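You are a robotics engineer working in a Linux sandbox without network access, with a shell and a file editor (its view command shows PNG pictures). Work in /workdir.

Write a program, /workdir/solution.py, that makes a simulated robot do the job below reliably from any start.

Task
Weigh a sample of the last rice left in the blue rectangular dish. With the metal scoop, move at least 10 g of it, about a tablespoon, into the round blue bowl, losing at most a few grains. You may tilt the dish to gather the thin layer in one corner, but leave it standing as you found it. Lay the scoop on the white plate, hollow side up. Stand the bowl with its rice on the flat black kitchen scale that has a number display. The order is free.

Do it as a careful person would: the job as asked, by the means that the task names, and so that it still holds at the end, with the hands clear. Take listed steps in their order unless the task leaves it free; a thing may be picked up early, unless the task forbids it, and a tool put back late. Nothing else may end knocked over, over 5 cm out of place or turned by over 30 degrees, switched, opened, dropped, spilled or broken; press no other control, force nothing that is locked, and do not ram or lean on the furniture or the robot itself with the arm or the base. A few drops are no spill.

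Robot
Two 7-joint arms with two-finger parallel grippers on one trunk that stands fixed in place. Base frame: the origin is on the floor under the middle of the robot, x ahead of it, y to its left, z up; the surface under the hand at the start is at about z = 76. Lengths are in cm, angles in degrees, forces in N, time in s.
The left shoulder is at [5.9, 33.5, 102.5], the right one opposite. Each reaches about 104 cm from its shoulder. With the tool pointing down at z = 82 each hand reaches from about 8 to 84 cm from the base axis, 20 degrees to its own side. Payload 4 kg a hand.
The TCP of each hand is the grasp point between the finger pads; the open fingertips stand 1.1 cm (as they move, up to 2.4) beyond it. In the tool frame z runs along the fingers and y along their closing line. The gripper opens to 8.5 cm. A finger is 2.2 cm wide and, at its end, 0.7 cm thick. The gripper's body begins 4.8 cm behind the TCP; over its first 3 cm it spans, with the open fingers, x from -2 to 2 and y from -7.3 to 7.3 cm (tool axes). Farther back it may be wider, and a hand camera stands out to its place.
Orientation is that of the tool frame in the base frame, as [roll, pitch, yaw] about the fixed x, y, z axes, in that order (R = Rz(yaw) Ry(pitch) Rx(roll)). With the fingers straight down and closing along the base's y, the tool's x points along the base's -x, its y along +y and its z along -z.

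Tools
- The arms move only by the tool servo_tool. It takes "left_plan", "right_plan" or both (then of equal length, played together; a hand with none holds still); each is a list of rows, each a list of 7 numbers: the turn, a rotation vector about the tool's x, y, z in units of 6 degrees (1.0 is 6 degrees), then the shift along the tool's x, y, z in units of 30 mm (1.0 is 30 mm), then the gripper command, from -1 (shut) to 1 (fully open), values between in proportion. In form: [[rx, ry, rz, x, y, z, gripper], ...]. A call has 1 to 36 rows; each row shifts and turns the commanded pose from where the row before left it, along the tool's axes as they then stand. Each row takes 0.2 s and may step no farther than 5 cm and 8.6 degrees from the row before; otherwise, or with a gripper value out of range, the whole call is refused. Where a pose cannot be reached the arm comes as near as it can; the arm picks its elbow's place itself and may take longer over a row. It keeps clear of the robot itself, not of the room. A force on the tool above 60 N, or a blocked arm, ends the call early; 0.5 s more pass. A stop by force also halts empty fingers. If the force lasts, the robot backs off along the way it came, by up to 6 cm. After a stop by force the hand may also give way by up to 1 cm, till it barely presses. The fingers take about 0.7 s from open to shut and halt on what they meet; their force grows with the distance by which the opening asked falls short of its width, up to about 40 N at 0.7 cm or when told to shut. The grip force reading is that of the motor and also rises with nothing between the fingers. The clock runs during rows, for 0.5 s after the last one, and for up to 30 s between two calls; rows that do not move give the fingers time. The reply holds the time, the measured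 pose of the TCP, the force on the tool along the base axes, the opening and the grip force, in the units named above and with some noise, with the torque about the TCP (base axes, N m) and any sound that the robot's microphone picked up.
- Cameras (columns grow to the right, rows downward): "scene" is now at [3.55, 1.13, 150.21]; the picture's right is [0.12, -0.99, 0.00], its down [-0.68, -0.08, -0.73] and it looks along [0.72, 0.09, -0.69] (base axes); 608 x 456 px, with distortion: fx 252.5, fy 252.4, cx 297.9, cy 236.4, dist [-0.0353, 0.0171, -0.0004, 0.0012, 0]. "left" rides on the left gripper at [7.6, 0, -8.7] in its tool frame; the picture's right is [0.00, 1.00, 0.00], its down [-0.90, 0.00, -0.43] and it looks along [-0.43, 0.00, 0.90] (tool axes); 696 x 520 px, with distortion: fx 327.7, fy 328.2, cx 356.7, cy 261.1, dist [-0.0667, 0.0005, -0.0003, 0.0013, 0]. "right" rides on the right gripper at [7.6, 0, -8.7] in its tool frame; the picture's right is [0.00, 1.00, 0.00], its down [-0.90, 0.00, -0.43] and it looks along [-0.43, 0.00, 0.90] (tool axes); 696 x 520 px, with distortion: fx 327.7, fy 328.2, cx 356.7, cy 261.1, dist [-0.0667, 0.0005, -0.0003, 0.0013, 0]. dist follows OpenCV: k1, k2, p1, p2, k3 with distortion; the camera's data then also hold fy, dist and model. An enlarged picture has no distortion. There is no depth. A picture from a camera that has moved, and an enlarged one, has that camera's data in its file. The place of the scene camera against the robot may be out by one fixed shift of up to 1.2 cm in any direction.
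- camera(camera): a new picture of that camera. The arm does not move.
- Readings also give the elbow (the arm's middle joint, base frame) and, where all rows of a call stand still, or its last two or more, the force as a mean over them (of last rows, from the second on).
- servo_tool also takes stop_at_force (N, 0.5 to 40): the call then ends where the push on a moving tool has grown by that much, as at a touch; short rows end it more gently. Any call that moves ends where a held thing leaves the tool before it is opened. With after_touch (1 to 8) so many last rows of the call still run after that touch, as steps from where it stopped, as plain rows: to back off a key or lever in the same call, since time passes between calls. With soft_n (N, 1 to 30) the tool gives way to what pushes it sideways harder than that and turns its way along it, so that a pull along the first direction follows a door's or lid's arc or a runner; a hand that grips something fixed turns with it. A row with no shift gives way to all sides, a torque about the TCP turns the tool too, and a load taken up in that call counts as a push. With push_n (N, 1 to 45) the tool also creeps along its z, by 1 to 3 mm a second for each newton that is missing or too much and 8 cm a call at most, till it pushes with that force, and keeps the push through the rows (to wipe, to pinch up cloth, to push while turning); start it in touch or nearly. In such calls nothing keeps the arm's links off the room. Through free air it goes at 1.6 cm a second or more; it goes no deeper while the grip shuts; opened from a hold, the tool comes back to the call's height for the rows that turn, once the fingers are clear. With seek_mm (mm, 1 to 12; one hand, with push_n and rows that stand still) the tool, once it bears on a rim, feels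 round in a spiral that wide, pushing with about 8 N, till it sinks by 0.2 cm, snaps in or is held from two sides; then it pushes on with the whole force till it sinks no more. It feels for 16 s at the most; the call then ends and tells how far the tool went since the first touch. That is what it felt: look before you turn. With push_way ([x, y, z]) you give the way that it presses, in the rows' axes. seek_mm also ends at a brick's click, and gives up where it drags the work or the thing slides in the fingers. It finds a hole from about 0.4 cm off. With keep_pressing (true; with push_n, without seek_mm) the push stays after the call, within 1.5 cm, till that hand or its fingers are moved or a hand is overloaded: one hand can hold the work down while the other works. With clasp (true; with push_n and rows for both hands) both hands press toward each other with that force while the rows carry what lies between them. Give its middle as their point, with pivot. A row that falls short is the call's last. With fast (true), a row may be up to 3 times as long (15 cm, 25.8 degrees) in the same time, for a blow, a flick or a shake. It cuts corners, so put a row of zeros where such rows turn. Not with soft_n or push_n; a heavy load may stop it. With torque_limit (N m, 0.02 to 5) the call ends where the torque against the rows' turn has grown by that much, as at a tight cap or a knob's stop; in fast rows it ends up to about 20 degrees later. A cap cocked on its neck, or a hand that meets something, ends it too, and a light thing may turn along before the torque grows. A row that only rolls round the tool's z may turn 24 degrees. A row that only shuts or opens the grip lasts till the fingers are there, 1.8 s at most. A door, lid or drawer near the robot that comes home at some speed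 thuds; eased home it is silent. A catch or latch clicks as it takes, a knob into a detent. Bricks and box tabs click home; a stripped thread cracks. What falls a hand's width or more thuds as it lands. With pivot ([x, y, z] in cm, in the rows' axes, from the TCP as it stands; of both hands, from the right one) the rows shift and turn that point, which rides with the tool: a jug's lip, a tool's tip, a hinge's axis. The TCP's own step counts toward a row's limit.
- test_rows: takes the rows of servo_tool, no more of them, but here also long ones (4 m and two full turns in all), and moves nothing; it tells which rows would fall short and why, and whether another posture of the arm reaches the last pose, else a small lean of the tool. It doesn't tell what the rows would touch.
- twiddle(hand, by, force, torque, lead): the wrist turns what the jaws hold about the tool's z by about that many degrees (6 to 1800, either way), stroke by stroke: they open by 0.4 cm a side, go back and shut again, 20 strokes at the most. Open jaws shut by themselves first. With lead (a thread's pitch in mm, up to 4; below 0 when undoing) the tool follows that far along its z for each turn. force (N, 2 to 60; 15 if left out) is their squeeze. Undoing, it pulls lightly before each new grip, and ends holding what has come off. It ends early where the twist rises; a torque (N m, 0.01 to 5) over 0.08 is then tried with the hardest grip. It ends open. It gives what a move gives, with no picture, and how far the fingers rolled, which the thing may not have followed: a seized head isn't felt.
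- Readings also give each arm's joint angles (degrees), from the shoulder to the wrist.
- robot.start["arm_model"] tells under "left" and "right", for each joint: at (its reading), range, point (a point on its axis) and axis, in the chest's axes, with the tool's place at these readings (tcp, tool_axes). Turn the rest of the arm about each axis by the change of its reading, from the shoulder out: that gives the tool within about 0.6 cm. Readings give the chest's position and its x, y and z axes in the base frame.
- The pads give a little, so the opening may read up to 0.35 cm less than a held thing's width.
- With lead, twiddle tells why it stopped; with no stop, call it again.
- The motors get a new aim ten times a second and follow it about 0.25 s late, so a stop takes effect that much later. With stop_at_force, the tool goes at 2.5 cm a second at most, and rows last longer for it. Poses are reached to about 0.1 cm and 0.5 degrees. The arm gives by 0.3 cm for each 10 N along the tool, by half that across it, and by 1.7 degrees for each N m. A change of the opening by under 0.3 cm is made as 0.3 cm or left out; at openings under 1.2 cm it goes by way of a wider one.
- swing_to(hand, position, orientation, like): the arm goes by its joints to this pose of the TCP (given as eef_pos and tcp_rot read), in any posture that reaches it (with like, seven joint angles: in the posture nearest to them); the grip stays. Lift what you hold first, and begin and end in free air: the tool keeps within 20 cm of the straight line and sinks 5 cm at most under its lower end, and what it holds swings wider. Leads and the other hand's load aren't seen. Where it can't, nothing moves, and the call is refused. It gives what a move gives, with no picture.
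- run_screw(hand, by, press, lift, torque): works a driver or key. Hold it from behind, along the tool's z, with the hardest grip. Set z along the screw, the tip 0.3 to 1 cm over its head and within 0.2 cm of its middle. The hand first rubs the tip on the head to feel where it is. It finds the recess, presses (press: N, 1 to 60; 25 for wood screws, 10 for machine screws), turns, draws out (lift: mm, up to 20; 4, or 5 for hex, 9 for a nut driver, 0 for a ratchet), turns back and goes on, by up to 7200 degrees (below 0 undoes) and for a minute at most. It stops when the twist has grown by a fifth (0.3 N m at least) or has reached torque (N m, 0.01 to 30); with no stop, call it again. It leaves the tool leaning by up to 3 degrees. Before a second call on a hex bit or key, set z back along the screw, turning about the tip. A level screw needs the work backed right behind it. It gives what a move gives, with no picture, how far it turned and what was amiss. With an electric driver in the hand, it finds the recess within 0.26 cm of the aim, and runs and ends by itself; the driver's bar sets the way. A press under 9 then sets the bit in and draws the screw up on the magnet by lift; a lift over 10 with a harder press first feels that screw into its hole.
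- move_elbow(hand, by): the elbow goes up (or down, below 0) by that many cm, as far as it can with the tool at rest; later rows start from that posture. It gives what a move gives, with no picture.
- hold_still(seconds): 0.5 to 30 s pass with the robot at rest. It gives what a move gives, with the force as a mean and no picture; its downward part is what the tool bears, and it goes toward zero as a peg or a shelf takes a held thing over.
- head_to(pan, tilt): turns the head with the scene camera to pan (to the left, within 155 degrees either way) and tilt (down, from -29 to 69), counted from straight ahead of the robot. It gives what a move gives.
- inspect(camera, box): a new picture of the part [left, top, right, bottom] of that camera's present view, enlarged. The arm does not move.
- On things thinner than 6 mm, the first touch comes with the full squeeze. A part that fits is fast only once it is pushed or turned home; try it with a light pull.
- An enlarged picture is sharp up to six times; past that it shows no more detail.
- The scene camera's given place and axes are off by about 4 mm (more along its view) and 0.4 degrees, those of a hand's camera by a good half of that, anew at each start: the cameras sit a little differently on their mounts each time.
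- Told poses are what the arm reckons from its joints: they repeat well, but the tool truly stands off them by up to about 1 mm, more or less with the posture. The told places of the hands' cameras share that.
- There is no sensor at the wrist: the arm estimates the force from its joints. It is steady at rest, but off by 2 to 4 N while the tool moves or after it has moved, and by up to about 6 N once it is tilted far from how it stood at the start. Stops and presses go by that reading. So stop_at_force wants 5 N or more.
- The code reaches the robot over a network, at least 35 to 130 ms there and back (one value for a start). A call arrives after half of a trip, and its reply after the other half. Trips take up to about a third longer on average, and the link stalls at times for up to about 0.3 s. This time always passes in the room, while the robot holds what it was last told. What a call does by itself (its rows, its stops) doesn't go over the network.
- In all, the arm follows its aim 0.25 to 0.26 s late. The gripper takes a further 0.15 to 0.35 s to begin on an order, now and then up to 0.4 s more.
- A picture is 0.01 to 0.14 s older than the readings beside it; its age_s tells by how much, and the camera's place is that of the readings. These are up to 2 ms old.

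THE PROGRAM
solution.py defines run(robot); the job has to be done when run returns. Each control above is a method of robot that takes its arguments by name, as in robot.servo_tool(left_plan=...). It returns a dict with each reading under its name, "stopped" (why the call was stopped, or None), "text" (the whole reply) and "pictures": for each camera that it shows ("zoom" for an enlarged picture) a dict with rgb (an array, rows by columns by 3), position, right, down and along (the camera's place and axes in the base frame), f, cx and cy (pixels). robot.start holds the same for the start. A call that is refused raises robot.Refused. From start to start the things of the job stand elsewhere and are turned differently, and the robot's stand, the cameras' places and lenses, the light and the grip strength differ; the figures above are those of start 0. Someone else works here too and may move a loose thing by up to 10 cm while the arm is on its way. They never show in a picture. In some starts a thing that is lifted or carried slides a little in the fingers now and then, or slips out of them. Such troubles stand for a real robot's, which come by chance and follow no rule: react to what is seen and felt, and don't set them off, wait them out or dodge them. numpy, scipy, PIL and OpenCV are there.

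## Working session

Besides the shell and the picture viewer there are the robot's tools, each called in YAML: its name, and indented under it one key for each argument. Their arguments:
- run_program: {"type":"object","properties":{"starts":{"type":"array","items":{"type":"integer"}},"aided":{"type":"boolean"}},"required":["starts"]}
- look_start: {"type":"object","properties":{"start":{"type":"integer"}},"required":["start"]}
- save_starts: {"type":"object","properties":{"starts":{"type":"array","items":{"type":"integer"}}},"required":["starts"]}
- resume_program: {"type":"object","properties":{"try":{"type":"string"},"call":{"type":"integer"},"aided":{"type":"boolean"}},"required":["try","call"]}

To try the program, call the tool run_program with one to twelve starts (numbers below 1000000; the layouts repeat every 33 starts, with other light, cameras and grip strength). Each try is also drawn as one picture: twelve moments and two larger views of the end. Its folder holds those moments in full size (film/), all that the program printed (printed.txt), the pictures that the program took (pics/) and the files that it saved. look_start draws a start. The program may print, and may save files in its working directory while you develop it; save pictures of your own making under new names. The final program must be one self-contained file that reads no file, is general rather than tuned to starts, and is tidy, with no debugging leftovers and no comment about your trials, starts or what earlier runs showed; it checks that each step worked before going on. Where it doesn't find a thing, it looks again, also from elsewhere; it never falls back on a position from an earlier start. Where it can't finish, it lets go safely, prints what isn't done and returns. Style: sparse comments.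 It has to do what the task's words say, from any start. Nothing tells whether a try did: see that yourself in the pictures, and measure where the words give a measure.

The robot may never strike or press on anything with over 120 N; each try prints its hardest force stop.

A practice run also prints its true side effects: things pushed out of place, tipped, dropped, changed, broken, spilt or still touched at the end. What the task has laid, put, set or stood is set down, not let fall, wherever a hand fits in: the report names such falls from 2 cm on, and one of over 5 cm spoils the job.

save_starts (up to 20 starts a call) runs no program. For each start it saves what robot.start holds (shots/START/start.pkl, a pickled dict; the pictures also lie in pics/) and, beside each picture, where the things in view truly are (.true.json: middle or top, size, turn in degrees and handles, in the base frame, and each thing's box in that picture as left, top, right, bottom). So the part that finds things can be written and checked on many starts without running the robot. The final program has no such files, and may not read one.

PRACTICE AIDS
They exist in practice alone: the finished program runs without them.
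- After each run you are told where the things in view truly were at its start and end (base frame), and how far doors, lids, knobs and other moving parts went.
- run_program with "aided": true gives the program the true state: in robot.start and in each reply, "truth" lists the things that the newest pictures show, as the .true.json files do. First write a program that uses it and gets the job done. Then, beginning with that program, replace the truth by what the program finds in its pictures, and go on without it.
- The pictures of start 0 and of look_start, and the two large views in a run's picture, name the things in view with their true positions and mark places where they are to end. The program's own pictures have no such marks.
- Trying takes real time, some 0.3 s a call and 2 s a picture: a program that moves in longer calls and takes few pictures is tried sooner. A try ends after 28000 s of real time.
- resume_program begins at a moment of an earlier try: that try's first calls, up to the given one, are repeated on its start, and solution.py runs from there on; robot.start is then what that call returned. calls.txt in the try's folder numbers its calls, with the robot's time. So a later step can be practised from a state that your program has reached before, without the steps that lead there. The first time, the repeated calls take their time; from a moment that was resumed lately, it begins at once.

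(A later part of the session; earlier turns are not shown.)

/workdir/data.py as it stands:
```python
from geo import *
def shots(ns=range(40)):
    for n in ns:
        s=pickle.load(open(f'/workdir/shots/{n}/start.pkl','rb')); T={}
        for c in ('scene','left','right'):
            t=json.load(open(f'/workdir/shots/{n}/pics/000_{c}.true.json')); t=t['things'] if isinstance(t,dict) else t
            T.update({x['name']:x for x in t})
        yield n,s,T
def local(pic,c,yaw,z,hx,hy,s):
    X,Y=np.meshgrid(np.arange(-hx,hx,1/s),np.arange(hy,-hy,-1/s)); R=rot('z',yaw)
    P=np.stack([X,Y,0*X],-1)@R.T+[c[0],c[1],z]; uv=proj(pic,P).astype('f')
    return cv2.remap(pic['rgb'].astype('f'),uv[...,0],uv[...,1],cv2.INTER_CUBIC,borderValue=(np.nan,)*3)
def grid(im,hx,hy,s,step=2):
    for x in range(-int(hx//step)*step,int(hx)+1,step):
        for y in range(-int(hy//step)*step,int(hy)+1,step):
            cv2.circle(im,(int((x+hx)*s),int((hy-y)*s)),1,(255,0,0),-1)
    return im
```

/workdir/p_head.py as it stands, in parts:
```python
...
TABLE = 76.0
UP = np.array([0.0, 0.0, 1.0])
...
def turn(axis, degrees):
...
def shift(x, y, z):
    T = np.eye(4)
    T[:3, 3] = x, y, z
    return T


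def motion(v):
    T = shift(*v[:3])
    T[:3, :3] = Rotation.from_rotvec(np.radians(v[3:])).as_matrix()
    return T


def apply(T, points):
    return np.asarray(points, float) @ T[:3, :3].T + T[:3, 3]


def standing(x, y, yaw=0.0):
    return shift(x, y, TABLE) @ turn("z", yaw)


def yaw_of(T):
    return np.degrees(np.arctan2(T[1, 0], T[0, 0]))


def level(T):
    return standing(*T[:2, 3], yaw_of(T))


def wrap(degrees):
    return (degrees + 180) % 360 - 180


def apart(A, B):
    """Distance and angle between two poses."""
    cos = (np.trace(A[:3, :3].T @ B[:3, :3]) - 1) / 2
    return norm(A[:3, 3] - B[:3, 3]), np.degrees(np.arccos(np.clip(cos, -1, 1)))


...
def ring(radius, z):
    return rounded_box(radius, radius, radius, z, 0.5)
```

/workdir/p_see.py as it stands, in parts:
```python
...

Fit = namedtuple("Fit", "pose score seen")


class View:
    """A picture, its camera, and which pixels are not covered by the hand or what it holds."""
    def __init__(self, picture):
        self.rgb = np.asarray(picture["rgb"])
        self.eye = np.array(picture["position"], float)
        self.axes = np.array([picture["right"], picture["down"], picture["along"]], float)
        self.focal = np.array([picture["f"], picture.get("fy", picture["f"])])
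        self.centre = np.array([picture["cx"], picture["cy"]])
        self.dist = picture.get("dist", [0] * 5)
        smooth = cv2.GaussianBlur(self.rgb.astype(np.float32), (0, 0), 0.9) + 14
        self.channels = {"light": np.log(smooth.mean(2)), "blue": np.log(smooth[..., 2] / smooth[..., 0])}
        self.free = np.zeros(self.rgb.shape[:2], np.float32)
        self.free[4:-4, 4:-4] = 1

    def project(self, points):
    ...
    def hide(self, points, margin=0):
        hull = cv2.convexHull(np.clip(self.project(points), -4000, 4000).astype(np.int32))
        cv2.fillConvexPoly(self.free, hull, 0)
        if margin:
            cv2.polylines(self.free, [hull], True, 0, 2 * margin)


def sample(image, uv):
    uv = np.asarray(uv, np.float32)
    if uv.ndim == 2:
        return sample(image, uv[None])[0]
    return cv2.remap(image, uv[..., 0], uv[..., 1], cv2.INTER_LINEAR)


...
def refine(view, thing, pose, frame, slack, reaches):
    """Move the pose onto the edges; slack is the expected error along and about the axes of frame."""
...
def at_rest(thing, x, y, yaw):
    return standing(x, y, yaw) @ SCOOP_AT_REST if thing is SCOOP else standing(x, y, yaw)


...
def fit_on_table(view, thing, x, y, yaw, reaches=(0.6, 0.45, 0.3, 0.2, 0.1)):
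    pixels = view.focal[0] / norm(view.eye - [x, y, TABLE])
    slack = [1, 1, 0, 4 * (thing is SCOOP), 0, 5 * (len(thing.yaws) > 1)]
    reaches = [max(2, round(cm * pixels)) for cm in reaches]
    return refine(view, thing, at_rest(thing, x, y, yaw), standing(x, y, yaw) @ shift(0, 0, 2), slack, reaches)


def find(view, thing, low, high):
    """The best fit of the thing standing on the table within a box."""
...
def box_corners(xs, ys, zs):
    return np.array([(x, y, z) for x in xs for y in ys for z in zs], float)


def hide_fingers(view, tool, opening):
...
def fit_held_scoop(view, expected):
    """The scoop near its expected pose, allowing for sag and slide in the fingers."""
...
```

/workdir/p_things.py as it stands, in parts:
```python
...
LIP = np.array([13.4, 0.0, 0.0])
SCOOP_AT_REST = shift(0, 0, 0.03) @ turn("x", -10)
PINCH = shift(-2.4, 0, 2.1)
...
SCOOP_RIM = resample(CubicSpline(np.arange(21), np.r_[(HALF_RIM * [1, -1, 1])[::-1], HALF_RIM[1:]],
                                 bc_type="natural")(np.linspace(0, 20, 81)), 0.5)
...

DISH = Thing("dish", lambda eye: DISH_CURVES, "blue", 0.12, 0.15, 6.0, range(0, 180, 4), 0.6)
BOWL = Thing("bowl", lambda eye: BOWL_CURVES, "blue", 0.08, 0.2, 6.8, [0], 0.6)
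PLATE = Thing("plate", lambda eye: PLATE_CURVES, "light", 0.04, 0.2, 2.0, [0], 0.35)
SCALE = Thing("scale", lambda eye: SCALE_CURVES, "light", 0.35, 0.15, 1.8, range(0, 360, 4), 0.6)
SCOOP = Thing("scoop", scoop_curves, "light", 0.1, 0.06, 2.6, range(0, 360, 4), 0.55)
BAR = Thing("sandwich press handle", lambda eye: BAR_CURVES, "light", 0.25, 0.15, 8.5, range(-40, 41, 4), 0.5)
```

View /workdir/v/a.png

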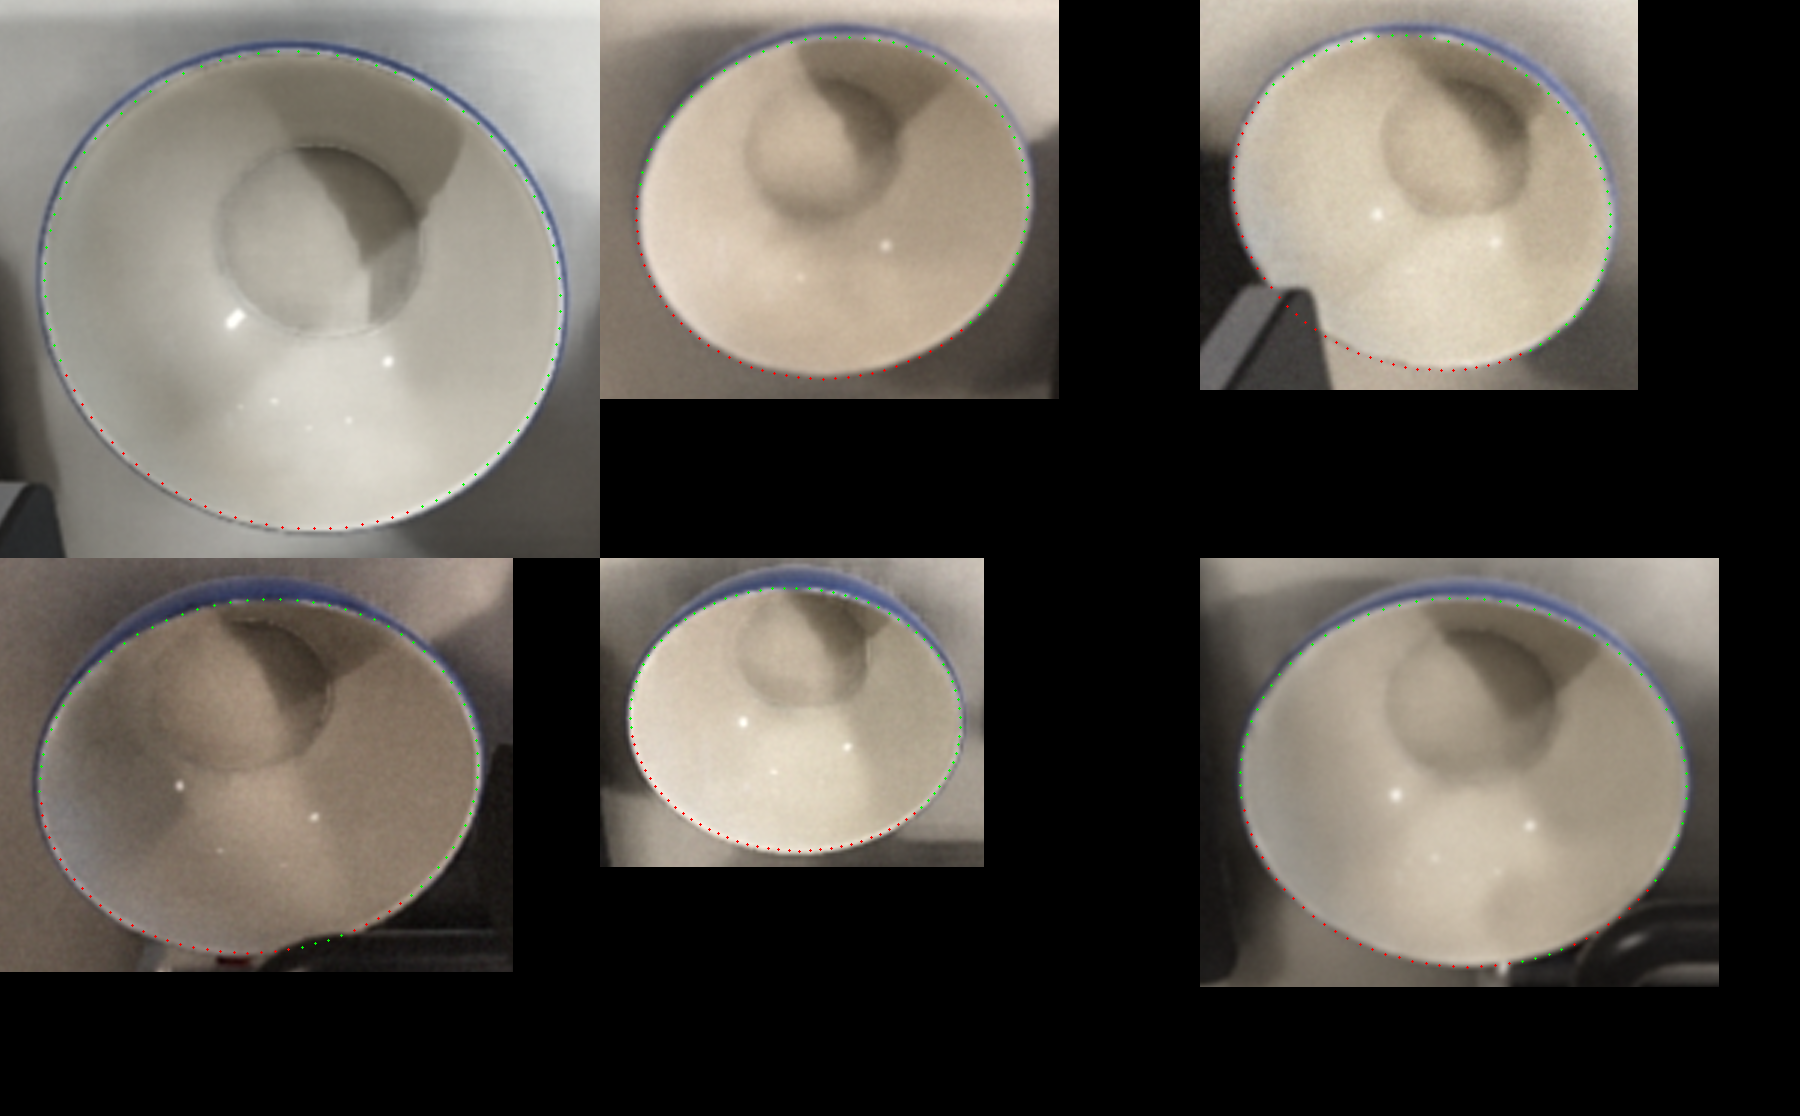

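```bash
cd /workdir && python3 - <<'E'
s=open('p_see.py').read()
s=s.replace('''        self.channels = {"light": np.log(smooth.mean(2)), "blue": np.log(smooth[..., 2] / smooth[..., 0])}
''','''        light = np.log(smooth.mean(2))
        self.channels = {"light": light, "dark blue": np.log(smooth[..., 2] / smooth[..., 0]) - 0.6 * light}
''')
s+='''def grain_area(view, frame, half_x, half_y, inside):
    """Square cm of grainy texture on the frame's xy plane, counted where inside(x, y) holds."""
    cell = 0.06
    x, y = np.meshgrid(np.arange(-half_x, half_x, cell), np.arange(-half_y, half_y, cell), indexing="ij")
    uv = view.project(apply(frame, np.stack([x, y, 0 * x], -1)))
    flat = cv2.GaussianBlur(sample(view.channels["light"], uv), (0, 0), 1.0)
    gx, gy = (cv2.Sobel(flat, -1, *d) / (8 * cell) for d in ((1, 0), (0, 1)))
    a, b, c = (cv2.GaussianBlur(m, (0, 0), 0.25 / cell) for m in (gx * gx, gx * gy, gy * gy))
    weaker = np.sqrt(np.maximum((a + c) / 2 - np.hypot((a - c) / 2, b), 0))
    return np.count_nonzero((weaker > GRAINY) & inside(x, y)) * cell ** 2


'''
s=s.replace('Fit = namedtuple("Fit", "pose score seen")\n','Fit = namedtuple("Fit", "pose score seen")\nGRAINY = 0.3\n')
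open('p_see.py','w').write(s)
s=open('p_things.py').read()
s=s.replace('"blue", 0.12, 0.15,','"dark blue", 0.15, 0.15,').replace('"blue", 0.08, 0.2,','"dark blue", 0.12, 0.2,')
s=s.replace('range(0, 180, 4), 0.6)','range(0, 180, 4), 0.62)').replace('6.8, [0], 0.6)','6.8, [0], 0.68)').replace('2.0, [0], 0.35)','2.0, [0], 0.45)').replace('range(0, 360, 4), 0.55)','range(0, 360, 4), 0.68)').replace('range(-40, 41, 4), 0.5)','range(-40, 41, 4), 0.7)')
open('p_things.py','w').write(s)
E
cat > p_move.py <<'E'
# ---------------------------------------------------------------- moving

DOWN = turn("y", 180)
SHOULDER = {"left": np.array([5.9, 33.5, 102.5]), "right": np.array([5.9, -33.5, 102.5])}
YAW_RANGE = {"left": (-15, 330), "right": (-330, 15)}
WRIST = np.array([0.0, 0.0, -31.0])
SHUT = -1.0


class Setback(Exception):
    """A step did not work out."""


def hand_pose(point, yaw, lean=0.0):
    """Fingers down, then leaning toward the camera's side."""
    return shift(*point) @ turn("z", yaw) @ DOWN @ turn("y", lean)


def swing(a, b):
    """The shortest rotation vector that takes direction a to direction b."""
    axis = np.cross(a, b)
    return axis / (norm(axis) + 1e-12) * np.degrees(np.arctan2(norm(axis), np.dot(a, b)))


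def yaw_and_lean(T):
    lean = swing(-UP, T[:3, 2])
    return yaw_of(motion([0, 0, 0, *-lean]) @ T @ DOWN), lean


def wrist_reach(hand, tool):
    return norm((apply(tool, WRIST) - SHOULDER[hand])[:2])


def camera_pose(picture):
    T = shift(*picture["position"])
    T[:3, :3] = np.transpose([picture["right"], picture["down"], picture["along"]])
    return T


class Arms:
    """Leads the hands through poses and takes their pictures."""

    def __init__(self, robot):
        self.robot = robot
        self.reading = robot.start
        self.fingers = {hand: 1.0 for hand in SHOULDER}
        self.yaw = {hand: yaw_and_lean(self.pose(hand))[0] for hand in SHOULDER}
        self.mount = {hand: inv(self.pose(hand)) @ camera_pose(robot.start["pictures"][hand]) for hand in SHOULDER}

    def pose(self, hand):
        T = shift(*self.reading[hand + "_eef_pos"])
        T[:3, :3] = Rotation.from_euler("xyz", self.reading[hand + "_tcp_rot"], degrees=True).as_matrix()
        return T

    def opening(self, hand):
        return self.reading[hand + "_opening"]

    def route(self, hand, targets, cm=4.8, degrees=8.4, about=(0, 0, 0)):
        """Steps (pose, unwound yaw) through the targets; the tool point `about` goes in straight lines."""
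        steps = [(self.pose(hand), self.yaw[hand])]
        low, high = YAW_RANGE[hand]
        for target in targets:
            start, yaw = steps[-1]
            (yaw0, lean0), (yaw1, lean1) = yaw_and_lean(start), yaw_and_lean(target)
            yaw0 = yaw + wrap(yaw0 - yaw)
            yaw1 = min((yaw0 + wrap(yaw1 - yaw0) + k for k in (-360, 0, 360)),
                       key=lambda y: abs(y - yaw0) + 10 * max(low - y, y - high, 0))
            a, b = np.r_[apply(start, about), lean0, yaw0], np.r_[apply(target, about), lean1, yaw1]
            count = 1 + int(abs(yaw1 - yaw0) / degrees)
            while True:
                leg = [(motion(v[:6]) @ hand_pose((0, 0, 0), v[6]) @ inv(shift(*about)), v[6])
                       for v in np.linspace(a, b, count + 1)]
                excess = np.max([np.divide(apart(p, q), (cm, degrees)) for (p, _), (q, _) in zip(leg, leg[1:])])
                if excess <= 1:
                    break
                count = int(count * excess) + 1
            steps += leg[1:]
        return steps

    def rows(self, hand, steps, count=0):
        rows = []
        for (a, _), (b, _) in zip(steps, steps[1:]):
            step = inv(a) @ b
            turning = Rotation.from_matrix(step[:3, :3]).as_rotvec(degrees=True)
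            rows.append([float(v) for v in (*turning / 6, *step[:3, 3] / 3, self.fingers[hand])])
        return rows + [[0, 0, 0, 0, 0, 0, self.fingers[hand]]] * (count - len(rows))

    def can_reach(self, hand, *targets):
        rows = self.rows(hand, self.route(hand, targets, 30, 40))
        try:
            return "every row is in reach" in self.robot.test_rows(**{hand + "_plan": rows})["text"]
        except self.robot.Refused:
            return False

    def play(self, routes, **options):
        """Run the routes together; True if they ended at a touch that was asked for."""
        count = max(len(steps) for steps in routes.values()) - 1
        plans = {hand + "_plan": self.rows(hand, steps, count) for hand, steps in routes.items()}
        for first in range(0, count, 36):
            try:
                self.reading = self.robot.servo_tool(**{k: v[first:first + 36] for k, v in plans.items()}, **options)
            except self.robot.Refused as refusal:
                raise Setback(f"a move was refused ({refusal})")
            short = False
            for hand, steps in routes.items():
                errors = [apart(self.pose(hand), pose) for pose, _ in steps[:first + 37]]
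                self.yaw[hand] = steps[np.argmin([cm + degrees / 4 for cm, degrees in errors])][1]
                short |= errors[-1][0] > 1.5 or errors[-1][1] > 5
            if self.reading["stopped"]:
                if "stop_at_force" in options:
                    return True
                raise Setback(f"a move was stopped ({self.reading['stopped']})")
            if short:
                raise Setback("a pose was out of reach")
        return False

    def move(self, hand, *targets, cm=4.8, degrees=8.4, about=(0, 0, 0), **options):
        return self.play({hand: self.route(hand, targets, cm, degrees, about)}, **options)

    def set_fingers(self, hand, command):
        self.fingers[hand] = command
        self.reading = self.robot.servo_tool(**{hand + "_plan": [[0, 0, 0, 0, 0, 0, command]]})
        return self.opening(hand)

    def look(self, hand):
        picture = self.robot.camera(camera=hand)["pictures"][hand]
        view = View(picture)
        view.tool = camera_pose(picture) @ inv(self.mount[hand])
        hide_fingers(view, view.tool, self.opening(hand))
        return view

    def overlook(self, hand, x, y, yaw=None):
        """A high pose from which the part of the picture above the fingers shows that spot of the table."""
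        offset = np.array([x, y]) - SHOULDER[hand][:2]
        eye = np.r_[SHOULDER[hand][:2] + offset * min(1, 47 / norm(offset)), TABLE + 44]
        upright = hand_pose((0, 0, 0), self.yaw[hand] if yaw is None else yaw)
        lean = swing(apply(upright, (-0.17, 0, 1)), np.array([x, y, TABLE]) - eye)
        return motion([*eye, *lean]) @ upright @ inv(shift(*self.mount[hand][:3, 3]))


E
cat > p_job.py <<'E'
# ---------------------------------------------------------------- the job

AJAR = 0.15
PLATE_FLOOR = 0.8
PAN = np.array([1.8, 0.0, 1.8])
CLEAR = 10.0
SCOOP_FOOT = box_corners((0, 4.5, 9, 13.4), (-3.8, 3.8), [0])
SCOOP_SPINE = box_corners(np.linspace(-8.7, 13.4, 9), [0], [2])
HAND_SHAPE = np.vstack([box_corners((-1.1, 1.1), (-3.3, 3.3), (2.1, 0)), box_corners((-1.9, 1.9), (-4.6, 4.6), [-3]),
                        box_corners((-2, 2), (-6.6, 6.6), (-5.5, -8)), box_corners((-4, 4), (-3, 3), (-12, -16))])

# Lip along the dish, its height over the table, and the scoop's pitch.
DIVE = [(-3, 3, 42), (-2.5, 0.5, 42)]
PUSH = [(0, 0.5, 34), (3, 0.5, 27), (6, 0.5, 20), (8.4, 0.5, 16)]
RAISE = [(8.2, 1.2, 14), (8.2, 3, 10), (8.2, 6, 8), (8.0, CLEAR, 10)]
LANES = (-0.5, -2.8, -1.5)


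def lip_at(frame, x, y, z, pitch):
    return frame @ shift(x, y, z) @ turn("y", pitch) @ shift(*-LIP)


def gap_to_box(frame, half, points):
    return norm(np.maximum(np.abs(apply(inv(frame), points)[..., :2]) - half, 0), axis=-1).min()


def heading_from(hand, T):
    x, y = T[:2, 3] - SHOULDER[hand][:2]
    return np.degrees(np.arctan2(y, x))


class Job:
    def __init__(self, robot):
        self.robot = robot
        self.arms = Arms(robot)
        self.places = {}
        self.grip = None
        self.camera_error = np.eye(4)
        self.strokes = 0
        self.loads = 0

    # ---- finding things

    def spot(self, view, thing, anywhere=False):
        """Update the thing's place from a view; False if it does not show there."""
        known = self.places.get(thing.name)
        free = view.free.copy()
        for other in (DISH, BOWL, SCALE):
            if other is not thing and other.name in self.places and thing is not BAR:
                rim = np.vstack([curve for curve, _ in other.curves(None)])
                view.hide(apply(self.places[other.name], np.vstack([rim, rim * [0.6, 0.6, 0]])), 2 * (thing is not BOWL))
        if anywhere or known is None:
            fit = find(view, thing, (44, view.eye[1] - 48), (88, view.eye[1] + 48))
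        else:
            fit = find(view, thing, known[:2, 3] - 12, known[:2, 3] + 12)
        enough = thing.enough
        if known is not None:
            same = fit_on_table(view, thing, *known[:2, 3], yaw_of(known))
            if same.score > fit.score - 0.05 and same.seen > 0.25 and apart(same.pose, known)[0] < 1.2:
                fit, enough = same, enough * min(1, 0.45 + same.seen)
        view.free = free
        if fit.score >= enough:
            self.places[thing.name] = fit.pose
        return fit.score >= enough

    def search(self, hand, thing):
        """Look for the thing from above, from several places."""
        known = self.places.get(thing.name)
        x, y = (62, SHOULDER[hand][1]) if known is None else known[:2, 3]
        for dx, dy in ((0, 0), (0, 18), (0, -18), (9, 0), (-7, 0)):
            self.rise(hand)
            self.arms.move(hand, self.arms.overlook(hand, x + dx, y + dy))
            view = self.look_past_scoop() if hand == "left" and self.grip is not None else self.arms.look(hand)
            if self.spot(view, thing, anywhere=True):
                return
        raise Setback(f"the {thing.name} was not found")

    def rise(self, hand, height=TABLE + 22):
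        tool = self.arms.pose(hand)
        if tool[2, 3] < height - 1:
            self.arms.move(hand, shift(0, 0, height - tool[2, 3]) @ tool)

    def survey(self):
        arms = self.arms
        arms.play({hand: arms.route(hand, [arms.overlook(hand, 62, y)]) for hand, y in (("left", 32), ("right", -22))})
        views = {hand: arms.look(hand) for hand in SHOULDER}
        for hand, thing in (("left", DISH), ("right", SCALE), ("right", BOWL), ("left", SCOOP), ("left", PLATE)):
            if not self.spot(views[hand], thing) and not (thing is DISH and self.spot(views["right"], thing)):
                self.search(hand, thing)
        self.spot(views["right"], BAR)

    def parked(self):
        return hand_pose((44, -52, 104), -50)

    # ---- taking the scoop

    def gap(self, points):
        """How far the points stay from the dish and the plate, sideways, where they are not above them."""
        gaps = [20.0]
        low = points[points[:, 2] < TABLE + 6.8]
        if len(low):
            gaps += [gap_to_box(self.places[DISH.name], half, low) for half in ((10.6, 9), (13, 5))]
        low = points[points[:, 2] < TABLE + 2.6]
        if len(low):
            gaps.append(norm(low[:, :2] - self.places[PLATE.name][:2, 3], axis=1).min() - 10)
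        return min(gaps)

    def working_grasp(self, scoop):
        """The hand's pose on the handle, slanting from behind, or None where the arm cannot get there."""
        for lean in range(52, 43, -1):
            tool = hand_pose((scoop @ PINCH)[:3, 3], yaw_of(scoop) + 180, lean) @ shift(0, 0, -0.8)
            if wrist_reach("left", tool) > 25.3:
                usable = -100 < yaw_of(scoop) < 70 and wrist_reach("left", tool) < 66
                return tool if usable and self.gap(apply(tool, HAND_SHAPE)) > 0.3 else None
        return None

    def close_on_scoop(self, grasp_for):
        """Come down on the handle and shut; False if the scoop turned out to lie elsewhere."""
        arms = self.arms
        before = self.places[SCOOP.name]
        tool = grasp_for(before)
        arms.fingers["left"] = AJAR
        arms.play({"left": arms.route("left", [shift(0.5, 0, 13) @ tool, shift(0, 0, 4.5) @ tool]),
                   "right": arms.route("right", [self.parked()])})
        if not self.spot(arms.look("left"), SCOOP):
            self.search("left", SCOOP)
            return False
        scoop = self.places[SCOOP.name]
        cm, degrees = apart(scoop, before)
        if cm > 1.5 or degrees > 12:
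            self.rise("left", TABLE + 15)
            return False
        better = grasp_for(scoop)
        tool = level(scoop) @ inv(level(before)) @ tool if better is None else better
        arms.move("left", shift(0, 0, 2.6) @ tool, tool, cm=2)
        if not 1.1 < arms.set_fingers("left", SHUT) < 2.7:
            raise Setback("the fingers missed the scoop's handle")
        self.grip = inv(arms.pose("left")) @ scoop
        return True

    def take_scoop(self):
        for _ in range(6):
            if self.working_grasp(self.places[SCOOP.name]) is None:
                self.turn_scoop_round()
            elif self.close_on_scoop(self.working_grasp):
                self.camera_error = np.eye(4)
                self.look_past_scoop()
                self.learn_camera_error()
                self.arms.move("left", shift(1, 0, 3) @ self.arms.pose("left"), shift(4, 0, 11) @ self.arms.pose("left"),
                               cm=3)
                return
        raise Setback("the scoop could not be taken")

    def learn_camera_error(self):
        """The scoop still lies on the table, so any height or pitch seen in it is the camera's error."""
        tool = self.arms.pose("left")
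        seen = tool @ self.grip
        true = shift(*seen[:2, 3], TABLE + SCOOP_AT_REST[2, 3]) @ motion([0, 0, 0, *swing(
            seen[:3, 0], seen[:3, 0] * [1, 1, 0])]) @ shift(*-seen[:3, 3]) @ seen
        cm, degrees = apart(seen, true)
        if cm < 0.6 and degrees < 3:
            self.camera_error = inv(tool) @ true @ inv(seen) @ tool
            self.grip = self.camera_error @ self.grip

    def free_places(self):
        """Places near the scoop where it could lie ready for the working grasp, the best first."""
        now, dish = self.places[SCOOP.name], self.places[DISH.name]
        middle = apply(now, (2.3, 0, 0))
        rated = []
        for yaw in range(-60, 21, 20):
            options = []
            for x in dish[0, 3] + np.arange(-3, 6, 2):
                for y in middle[1] + np.arange(-12, 13, 1.5):
                    place = standing(x, y, yaw) @ shift(-2.3, 0, 0) @ SCOOP_AT_REST
                    gap = self.gap(apply(place, np.vstack([SCOOP_FOOT, SCOOP_SPINE])))
                    tool = self.working_grasp(place) if gap > 1 else None
                    if tool is not None:
                        gap = min(gap, self.gap(apply(tool, HAND_SHAPE)), 4)
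                        options.append((0.1 * np.hypot(x - middle[0], y - middle[1]) + 0.01 * abs(yaw + 20) - 2 * gap
                                        + max(0, 31 - wrist_reach("left", tool)), place))
            rated += sorted(options, key=lambda option: option[0])[:1]
        return [place for _, place in sorted(rated, key=lambda option: option[0])]

    def turn_scoop_round(self):
        """Take the scoop from straight above and lay it down again with its handle toward the arm."""
        arms = self.arms
        now = self.places[SCOOP.name]
        lift = shift(0, 0, 8)
        holds = [hand_pose((-1.9, 0.35, 2.8), yaw) for yaw in (180, 0)]
        for place in self.free_places():
            for hold in holds:
                if arms.can_reach("left", lift @ level(now) @ hold, level(now) @ hold, lift @ level(place) @ hold,
                                  level(place) @ hold):
                    if self.close_on_scoop(lambda scoop: level(scoop) @ hold):
                        self.carry(lift @ arms.pose("left") @ self.grip, cm=2.5)
                        self.look_past_scoop()
                        self.carry(lift @ place, shift(0, 0, 3) @ place, about=(2.3, 0, 0), degrees=7)
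                        self.look_past_scoop()
                        self.put_scoop_down(place)
                    return
        raise Setback("there is no room to turn the scoop round")

    # ---- working with the scoop

    def carry(self, *poses, about=LIP, **options):
        return self.arms.move("left", *(pose @ inv(self.grip) for pose in poses), about=apply(self.grip, about),
                              **options)

    def look_past_scoop(self):
        """Measure how the scoop sits in the fingers, and give the view with the scoop blanked out."""
        if self.arms.opening("left") < 0.9:
            raise Setback("the scoop slipped out of the fingers")
        view = self.arms.look("left")
        fit = fit_held_scoop(view, view.tool @ inv(self.camera_error) @ self.grip)
        if fit.score < 0.62:
            raise Setback("the scoop is not seen in the fingers")
        self.grip = self.camera_error @ inv(view.tool) @ fit.pose
        view.load = grain_area(view, fit.pose @ shift(11.4, 0, 0.6), 3, 3.5, lambda x, y: (x < 1.0) & (np.abs(y) < 2.2))
        view.hide(apply(fit.pose, np.vstack([SCOOP_RIM, box_corners((0, 14), (-2.6, 2.6), (0, 2))])), 6)
        view.hide(apply(fit.pose, box_corners((-8.7, 0), (-1.2, 1.2), [2.3])), 6)
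        return view

    def hover(self, thing, pose_for, seeker, **options):
        """Bring the scoop over the thing until a look from there finds both as they were expected."""
        for _ in range(5):
            self.carry(pose_for(), **options)
            view = self.look_past_scoop()
            if not self.spot(view, thing):
                self.search(seeker, thing)
                self.arms.move("right", self.parked())
                continue
            lip = apply(self.arms.pose("left") @ self.grip, LIP)
            if norm((lip - apply(pose_for(), LIP))[:2]) < 2.5:
                return view
        raise Setback(f"the scoop could not be brought over the {thing.name}")

    def dish_frame(self):
        dish = self.places[DISH.name]
        return standing(*dish[:2, 3], -90 + wrap(2 * (yaw_of(dish) + 90)) / 2)

    def dig(self):
        """One stroke along the dish's floor to its far end; gives the area of rice on the lip."""
        lane = LANES[self.strokes % len(LANES)]
        self.strokes += 1
        self.hover(DISH, lambda: lip_at(self.dish_frame(), -3, lane, CLEAR, 35), "left")
        dish = self.dish_frame()
        path = [lip_at(dish, x, lane, z, pitch) for x, z, pitch in DIVE + PUSH + RAISE]
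        self.carry(path[0], cm=2.5)
        self.carry(*path[1:], cm=0.8, degrees=3)
        view = self.look_past_scoop()
        self.spot(view, BOWL)
        return view.load

    def pouring_frame(self):
        bowl = self.places[BOWL.name]
        frame = standing(*bowl[:2, 3], heading_from("left", bowl)) @ shift(1.2, 0, 0)
        if BAR.name in self.places:
            bar = self.places[BAR.name]
            x, y, _ = apply(inv(bar), frame[:3, 3])
            if abs(y) < 15 and x > -4:
                frame = shift(*bar[:3, 0] * max(-4 - x, -3.5)) @ frame
        return frame

    def pour(self):
        """The rice clings until the scoop stands upright, which the arm reaches by rolling it round its lip."""
        def rolled(z, angle):
            return frame @ shift(0, 0, z) @ turn("y", 50) @ turn("x", -angle) @ turn("y", -27.6) @ shift(*-LIP)

        self.hover(BOWL, lambda: lip_at(self.pouring_frame(), 0, 0, CLEAR, 15), "right", cm=2, degrees=4)
        frame = self.pouring_frame()
        self.carry(rolled(6.5, 0), *(rolled(6.5 - angle / 90, angle) for angle in range(25, 176, 25)), cm=3)
        self.carry(rolled(CLEAR, 175))
        return self.look_past_scoop().load

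    def rice_in_bowl(self):
        """Square cm of rice in the bowl, seen by the right hand while the scoop waits over the dish."""
        self.carry(lip_at(self.dish_frame(), -6, 0, CLEAR + 2, 30))
        self.arms.move("right", self.arms.overlook("right", *self.places[BOWL.name][:2, 3]))
        view = self.arms.look("right")
        if not self.spot(view, BOWL):
            raise Setback("the bowl is not seen")
        self.spot(view, SCALE)
        self.spot(view, BAR)
        return grain_area(view, self.places[BOWL.name] @ shift(0, 0, 1.8), 7, 7, lambda x, y: np.hypot(x, y) < 5.2)

    def move_rice(self):
        while self.strokes < 8:
            if self.grip is None:
                self.take_scoop()
            load = self.dig()
            if load < 0.5:
                continue
            if self.pour() < load:
                self.loads += 1
            if self.loads >= 2:
                if self.rice_in_bowl() > 10:
                    return
                self.arms.move("right", self.parked())
        raise Setback("too little rice reached the bowl")

    def put_scoop_down(self, place):
        arms = self.arms
        tool = place @ inv(self.grip)
        tips = apply(tool, box_corners((-1.1, 1.1), (-1.8, 1.8), [2.3]))
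        tool = shift(0, 0, max(0.05, place[2, 3] + 0.2 - tips[:, 2].min())) @ tool
        arms.move("left", shift(0, 0, 1.2) @ tool, cm=2)
        arms.move("left", tool, cm=0.5)
        arms.set_fingers("left", AJAR)
        self.grip = None
        self.places[SCOOP.name] = place
        arms.move("left", shift(0, 0, 4) @ tool, shift(0, 0, 12) @ tool, cm=3)
        view = arms.look("left")
        fit = fit_held_scoop(view, place)
        if fit.score < 0.62 or fit.pose[2, 2] < 0.8:
            raise Setback("the scoop does not lie as it was put down")
        self.places[SCOOP.name] = at_rest(SCOOP, *fit.pose[:2, 3], yaw_of(fit.pose))
        return view

    def place_on_plate(self):
        x, y = self.places[PLATE.name][:2, 3]
        options = [standing(x, y, yaw) @ shift(-4.8, 0, PLATE_FLOOR) @ SCOOP_AT_REST for yaw in range(-70, 11, 10)]
        return min(options, key=lambda place: abs(wrist_reach("left", place @ inv(self.grip)) - 40))

    def lay_scoop(self):
        if self.grip is None:
            self.take_scoop()
        self.hover(PLATE, lambda: shift(0, 0, 8) @ self.place_on_plate(), "left")
        view = self.put_scoop_down(self.place_on_plate())
        scoop = self.places[SCOOP.name]
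        if norm((apply(scoop, (4.8, 0, 0)) - self.places[PLATE.name][:3, 3])[:2]) > 4:
            raise Setback("the scoop is not on the plate")
        self.rise("left")

    # ---- the bowl

    def bowl_grasp(self, bowl):
        return shift(*bowl[:3, 3]) @ shift(-7.1, 0, 5.7) @ turn("y", -17) @ hand_pose((0, 0, 0), -90)

    def way_out(self):
        """The shortest slide that takes the bowl from under the sandwich press's handle."""
        centre = self.places[BOWL.name][:3, 3]
        if BAR.name not in self.places:
            return np.array([min(0, self.places[DISH.name][0, 3] - 3 - centre[0]), 0, 0])

        def cost(step):
            at = centre + step
            bar = gap_to_box(self.places[BAR.name] @ shift(2.6, 0, 0), (4, 11.5), at) - 7.5
            dish = min(gap_to_box(self.places[DISH.name], half, at) for half in ((10.6, 9), (13, 4.5))) - 7.5
            scale = gap_to_box(self.places[SCALE.name], (11, 8.5), at) - 5.6
            return norm(step) + 10 * (max(0, 1.2 - bar) + max(0, 0.5 - dish) + max(0, 0.5 - scale))

        return min((np.array([x, y, 0]) for x in np.arange(-10, 0.1, 0.5) for y in np.arange(-6, 0.1, 0.5)), key=cost)

    def take_bowl(self):
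        arms = self.arms
        arms.fingers["right"] = AJAR
        for _ in range(5):
            before = self.places[BOWL.name]
            tool = self.bowl_grasp(before)
            arms.move("right", tool @ shift(0, 0, -14), tool @ shift(0, 0, -6))
            if not self.spot(arms.look("right"), BOWL):
                self.search("right", BOWL)
            elif apart(before, self.places[BOWL.name])[0] < 1.5:
                tool = self.bowl_grasp(self.places[BOWL.name])
                arms.move("right", tool @ shift(0, 0, -4), tool, cm=2)
                if not 0.4 < arms.set_fingers("right", SHUT) < 2.4:
                    raise Setback("the fingers missed the bowl's rim")
                return
        raise Setback("the bowl could not be taken")

    def weigh(self):
        arms = self.arms
        self.take_bowl()
        start = self.places.pop(BOWL.name)
        hold = inv(shift(*start[:3, 3])) @ arms.pose("right")
        # the bowl sags in the fingers, so it is carried with its far side turned up a little
        carried = shift(0, 0, 4) @ shift(*hold[:3, 3]) @ turn("y", -6) @ shift(*-hold[:3, 3]) @ hold
        self.places[BOWL.name] = start
        out = start[:3, 3] + self.way_out()
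        del self.places[BOWL.name]
        arms.move("right", shift(*out + 0.25 * UP) @ hold, shift(*out) @ carried, cm=1.2)
        for _ in range(4):
            pan = apply(self.places[SCALE.name], PAN)
            x, y = arms.pose("right")[:2, 3] - hold[:2, 3]
            arms.move("right", shift(min(x, pan[0]), pan[1] + np.clip(y - pan[1], -4, 4), TABLE) @ carried,
                      shift(*pan[:2], TABLE) @ carried, cm=2.5)
            view = arms.look("right")
            view.hide(apply(view.tool @ inv(hold), np.vstack([ring(8, 6.8), ring(8, 4.5), ring(4.5, -1.5)])), 4)
            if self.spot(view, SCALE) and norm(apply(self.places[SCALE.name], PAN) - pan) < 1.5:
                break
        arms.move("right", shift(*pan + 1.0 * UP) @ hold, shift(*pan - 0.1 * UP) @ hold, cm=0.5, stop_at_force=12)
        arms.set_fingers("right", AJAR)
        tool = arms.pose("right")
        self.places[BOWL.name] = standing(*pan[:2])
        arms.move("right", tool @ shift(0, 0, -7), arms.overlook("right", *pan[:2]))
        view = arms.look("right")
        fit = refine(view, BOWL, shift(*pan), shift(*pan + 6.8 * UP), [1.5, 1.5, 0.1, 1, 1, 0], (16, 10, 6, 4, 2))
        if fit.score < BOWL.enough:
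            raise Setback("the bowl does not stand on the scale")


def run(robot):
    job = Job(robot)
    for step in (job.survey, job.move_rice, job.lay_scoop, job.weigh):
        step()
E
cat > p_dev.py <<'E'


# ================================================================ DEV ONLY
import pickle as _pk, time as _tm, sys as _sys
np.set_printoptions(precision=2, suppress=True, linewidth=200)
_D = {'n': 0, 'truth': {}, 'clock': 0}
_NAMES = {'dish': 'oven dish', 'bowl': 'cereal bowl', 'plate': 'side plate', 'scale': 'kitchen scale', 'scoop': 'flour scoop'}
class _Proxy:
    def __init__(s, r): s._r = r; s.start = r.start; s.Refused = r.Refused
    def __getattr__(s, name):
        f = getattr(s._r, name)
        def call(**kw):
            r = f(**kw); _D['n'] += 1
            t = r.get('truth')
            if t: _D['truth'] = {x['name']: x for x in (t['things'] if isinstance(t, dict) else t)}
            who = '/'.join(fr.f_code.co_name for fr in (_sys._getframe(k) for k in (4, 3, 2)) if fr.f_code.co_name not in ('move', 'play', 'look', 'carry', 'call', 'w'))
            if name == 'servo_tool':
                for h in ('left', 'right'):
                    if h + '_plan' in kw:
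                        print('#%d t=%.1f %s %s rows=%d' % (_D['n'], r['clock'], who, h, len(kw[h + '_plan'])), r[h + '_eef_pos'], 'F', r[h + '_ft_force'], 'op', r[h + '_opening'], r[h + '_gripper_force'], [int(a) for a in r[h + '_joint angles']], r['stopped'] or '')
                if r['stopped'] or 'out of reach' in r['text'] or 'sound' in r['text'] or 'heard' in r['text']: print('   TEXT', r['text'][:500].replace('\n', ' | '))
            elif name in ('camera', 'inspect'):
                print('#%d %s %s' % (_D['n'], who, kw)); _pk.dump(dict(r), open('c%03d.pkl' % _D['n'], 'wb'))
            else: print('#%d %s' % (_D['n'], name), r.get('text', '')[:200])
            return r
        return call
def _wrap(owner, name, show):
    f = owner[name] if isinstance(owner, dict) else getattr(owner, name)
    def w(*a, **k):
        r = f(*a, **k); show(r, *a, **k); return r
    owner.__setitem__(name, w) if isinstance(owner, dict) else setattr(owner, name, w)
def _show_find(f, view, thing, low, high):
    t = _D['truth'].get(_NAMES.get(thing.name))
    c = apply(level(f.pose), (2.25, 0.45, 0)) if thing is SCOOP else f.pose[:3, 3]
    print('    find %s %.2f seen %.2f' % (thing.name, f.score, f.seen), c[:2], '%.0f' % yaw_of(f.pose), ('err', c[:2] - t['centre'][:2], t['yaw'], t['tilt']) if t else '')
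def _show_held(f, view, expected):
    D = inv(expected @ PINCH) @ f.pose @ PINCH; t = _D['truth'].get('flour scoop')
    c = apply(f.pose @ inv(SCOOP_AT_REST), [[2.25, 0.45, 2.07], [-4.35, 0.4, 2.5]])
    print('    held %.2f' % f.score, D[:3, 3], Rotation.from_matrix(D[:3, :3]).as_rotvec(degrees=True).round(1), 'lip', apply(f.pose, LIP), ('err', c[0] - t['centre'], c[1] - t['handles'][0], t['centre']) if t else '')
_wrap(globals(), 'find', _show_find); _wrap(globals(), 'fit_held_scoop', _show_held)
_wrap(globals(), 'grain_area', lambda r, *a, **k: print('    grain %.1f' % r))
_wrap(Job, 'spot', lambda r, s, v, th, **k: print('    spot', th.name, r, s.places[th.name][:2, 3] if r else ''))
_run = run
def run(robot):
    p = _Proxy(robot)
    if 'arm_model' in robot.start: _pk.dump(dict(robot.start), open('start.pkl', 'wb'))
    try: (globals().get('_experiment') or _run)(p)
    except Exception:
        import traceback; print(traceback.format_exc())
E
cat > build.sh <<'E'
#!/bin/bash
cd /workdir; cat p_head.py p_things.py p_see.py p_move.py p_job.py > solution.py
if [ "$1" = dev ]; then cat p_dev.py >> solution.py; [ -n "$2" ] && cat $2 >> solution.py; fi
python3 -m py_compile solution.py && wc -l solution.py
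E
chmod +x build.sh; ./build.sh dev; python3 tsee.py "(7,13,30)" | awk '/\*/ || NR<4'
```

```text
951 solution.py
 0 | pla 0.69 0.82  -0.2  -0.3    0  | sco 0.92 1.00  -0.2  -0.3   -0  | dis 0.74 0.54  -0.3  -0.1   -0  | bow 1.00 1.00  -0.2  -0.1    0  | sca 0.85 0.72  -0.3  -0.1    0  | san 0.80 0.49  -0.3  -0.3    1 
 1 | pla 0.54 0.88  -0.1  -0.2    0  | sco 0.98 1.00  -0.3  -0.2   -1  | dis 0.79 0.66  -0.2  -0.5   -1  | bow 1.00 1.00  -0.0   0.1    0  | sca 0.93 0.81  -0.3   0.4   -0  | san 0.74 0.45  -0.3   0.3   -3 
 2 | pla 0.64 0.80   0.2  -0.6    0  | sco 0.90 0.96   0.4  -0.3    3  | dis 0.93 0.85  -0.4  -0.3   -2  | bow 0.92 0.88  -0.3  -0.1    0  | sca 0.87 0.69   nan   nan  nan  | san 0.90 0.78  -0.5  -0.0   -0 
 3 | pla 0.62 0.82  -0.4   0.0    0  | sco 0.87 1.00  -0.1  -0.2   -0  | dis 0.68 0.43   0.2   0.0   -2  | bow 0.94 0.85   0.2   0.1    0  | sca 0.91 0.82   0.0  -0.1   -1  | san 0.54 0.47   0.1  -2.8    4*
 6 | pla 0.72 0.66  -0.3   0.0    0  | sco 0.97 1.00  -0.1  -0.2    0  | dis 0.78 0.64  -0.1   0.1   -1  | bow 1.00 1.00   0.0  -0.2    0  | sca 0.83 0.84  -0.2  -0.2    0  | san 0.70 0.55  -0.0  -2.7    3*
14 | pla 0.54 1.00  20.4 -35.4    0* | sco 0.92 0.82   0.7  -0.2   -1  | dis 0.77 0.49  -0.1  -0.1   -1  | bow 0.93 1.00  -0.1   0.2    0  | sca 0.89 0.84  -0.3   0.1   -1  | san 0.73 0.44  -0.3   0.2   -1 
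16 | pla 0.63 0.80  -0.5  -0.3    0  | sco 0.92 1.00  -0.3  -0.3    0  | dis 0.73 0.45  -0.1  -0.0   -1  | bow 0.98 0.92  -0.1  -0.0    0  | sca 0.87 0.69  -0.2  -0.1   -0  | san 0.68 0.60   4.3  -0.1   -1*
25 | pla 0.90 0.99  -0.3  -0.4    0  | sco 0.93 1.00   0.0  -0.4    1  | dis 0.85 0.68   0.0  -0.0   -1  | bow 1.00 1.00   0.2   0.1    0  | sca 0.87 0.81   0.0   0.1   -1  | san 0.65 0.60   3.8  -2.8   -2*
28 | pla 0.89 0.82   0.1   0.1    0  | sco 0.94 1.00   0.1  -0.2   -1  | dis 0.65 0.51   0.3   0.3   -1  | bow 0.77 1.00   0.2  -0.3    0  | sca 0.89 0.71   0.2  -0.3    0  | san 0.64 0.66   5.0  -0.1   -0*
30 | pla 0.73 0.63   0.4  -0.2    0  | sco 0.91 0.83   0.4  -0.3   -1  | dis 0.68 0.37  -0.2   0.2   -1  | bow 0.94 0.78  -0.1   0.0    0  | sca 0.93 0.79  -0.2  -0.1    0  | san 0.42 1.00 -14.4 -33.2    2*
37 | pla 0.48 0.67   1.9 -14.6    0* | sco 0.95 1.00   0.0  -0.0   -1  | dis 0.65 0.41  -0.0  -0.1   -1  | bow 1.00 1.00   0.1  -0.3    0  | sca 0.80 0.76   0.0  -0.3    1  | san 0.64 0.44   4.0  -0.1   -1*
```

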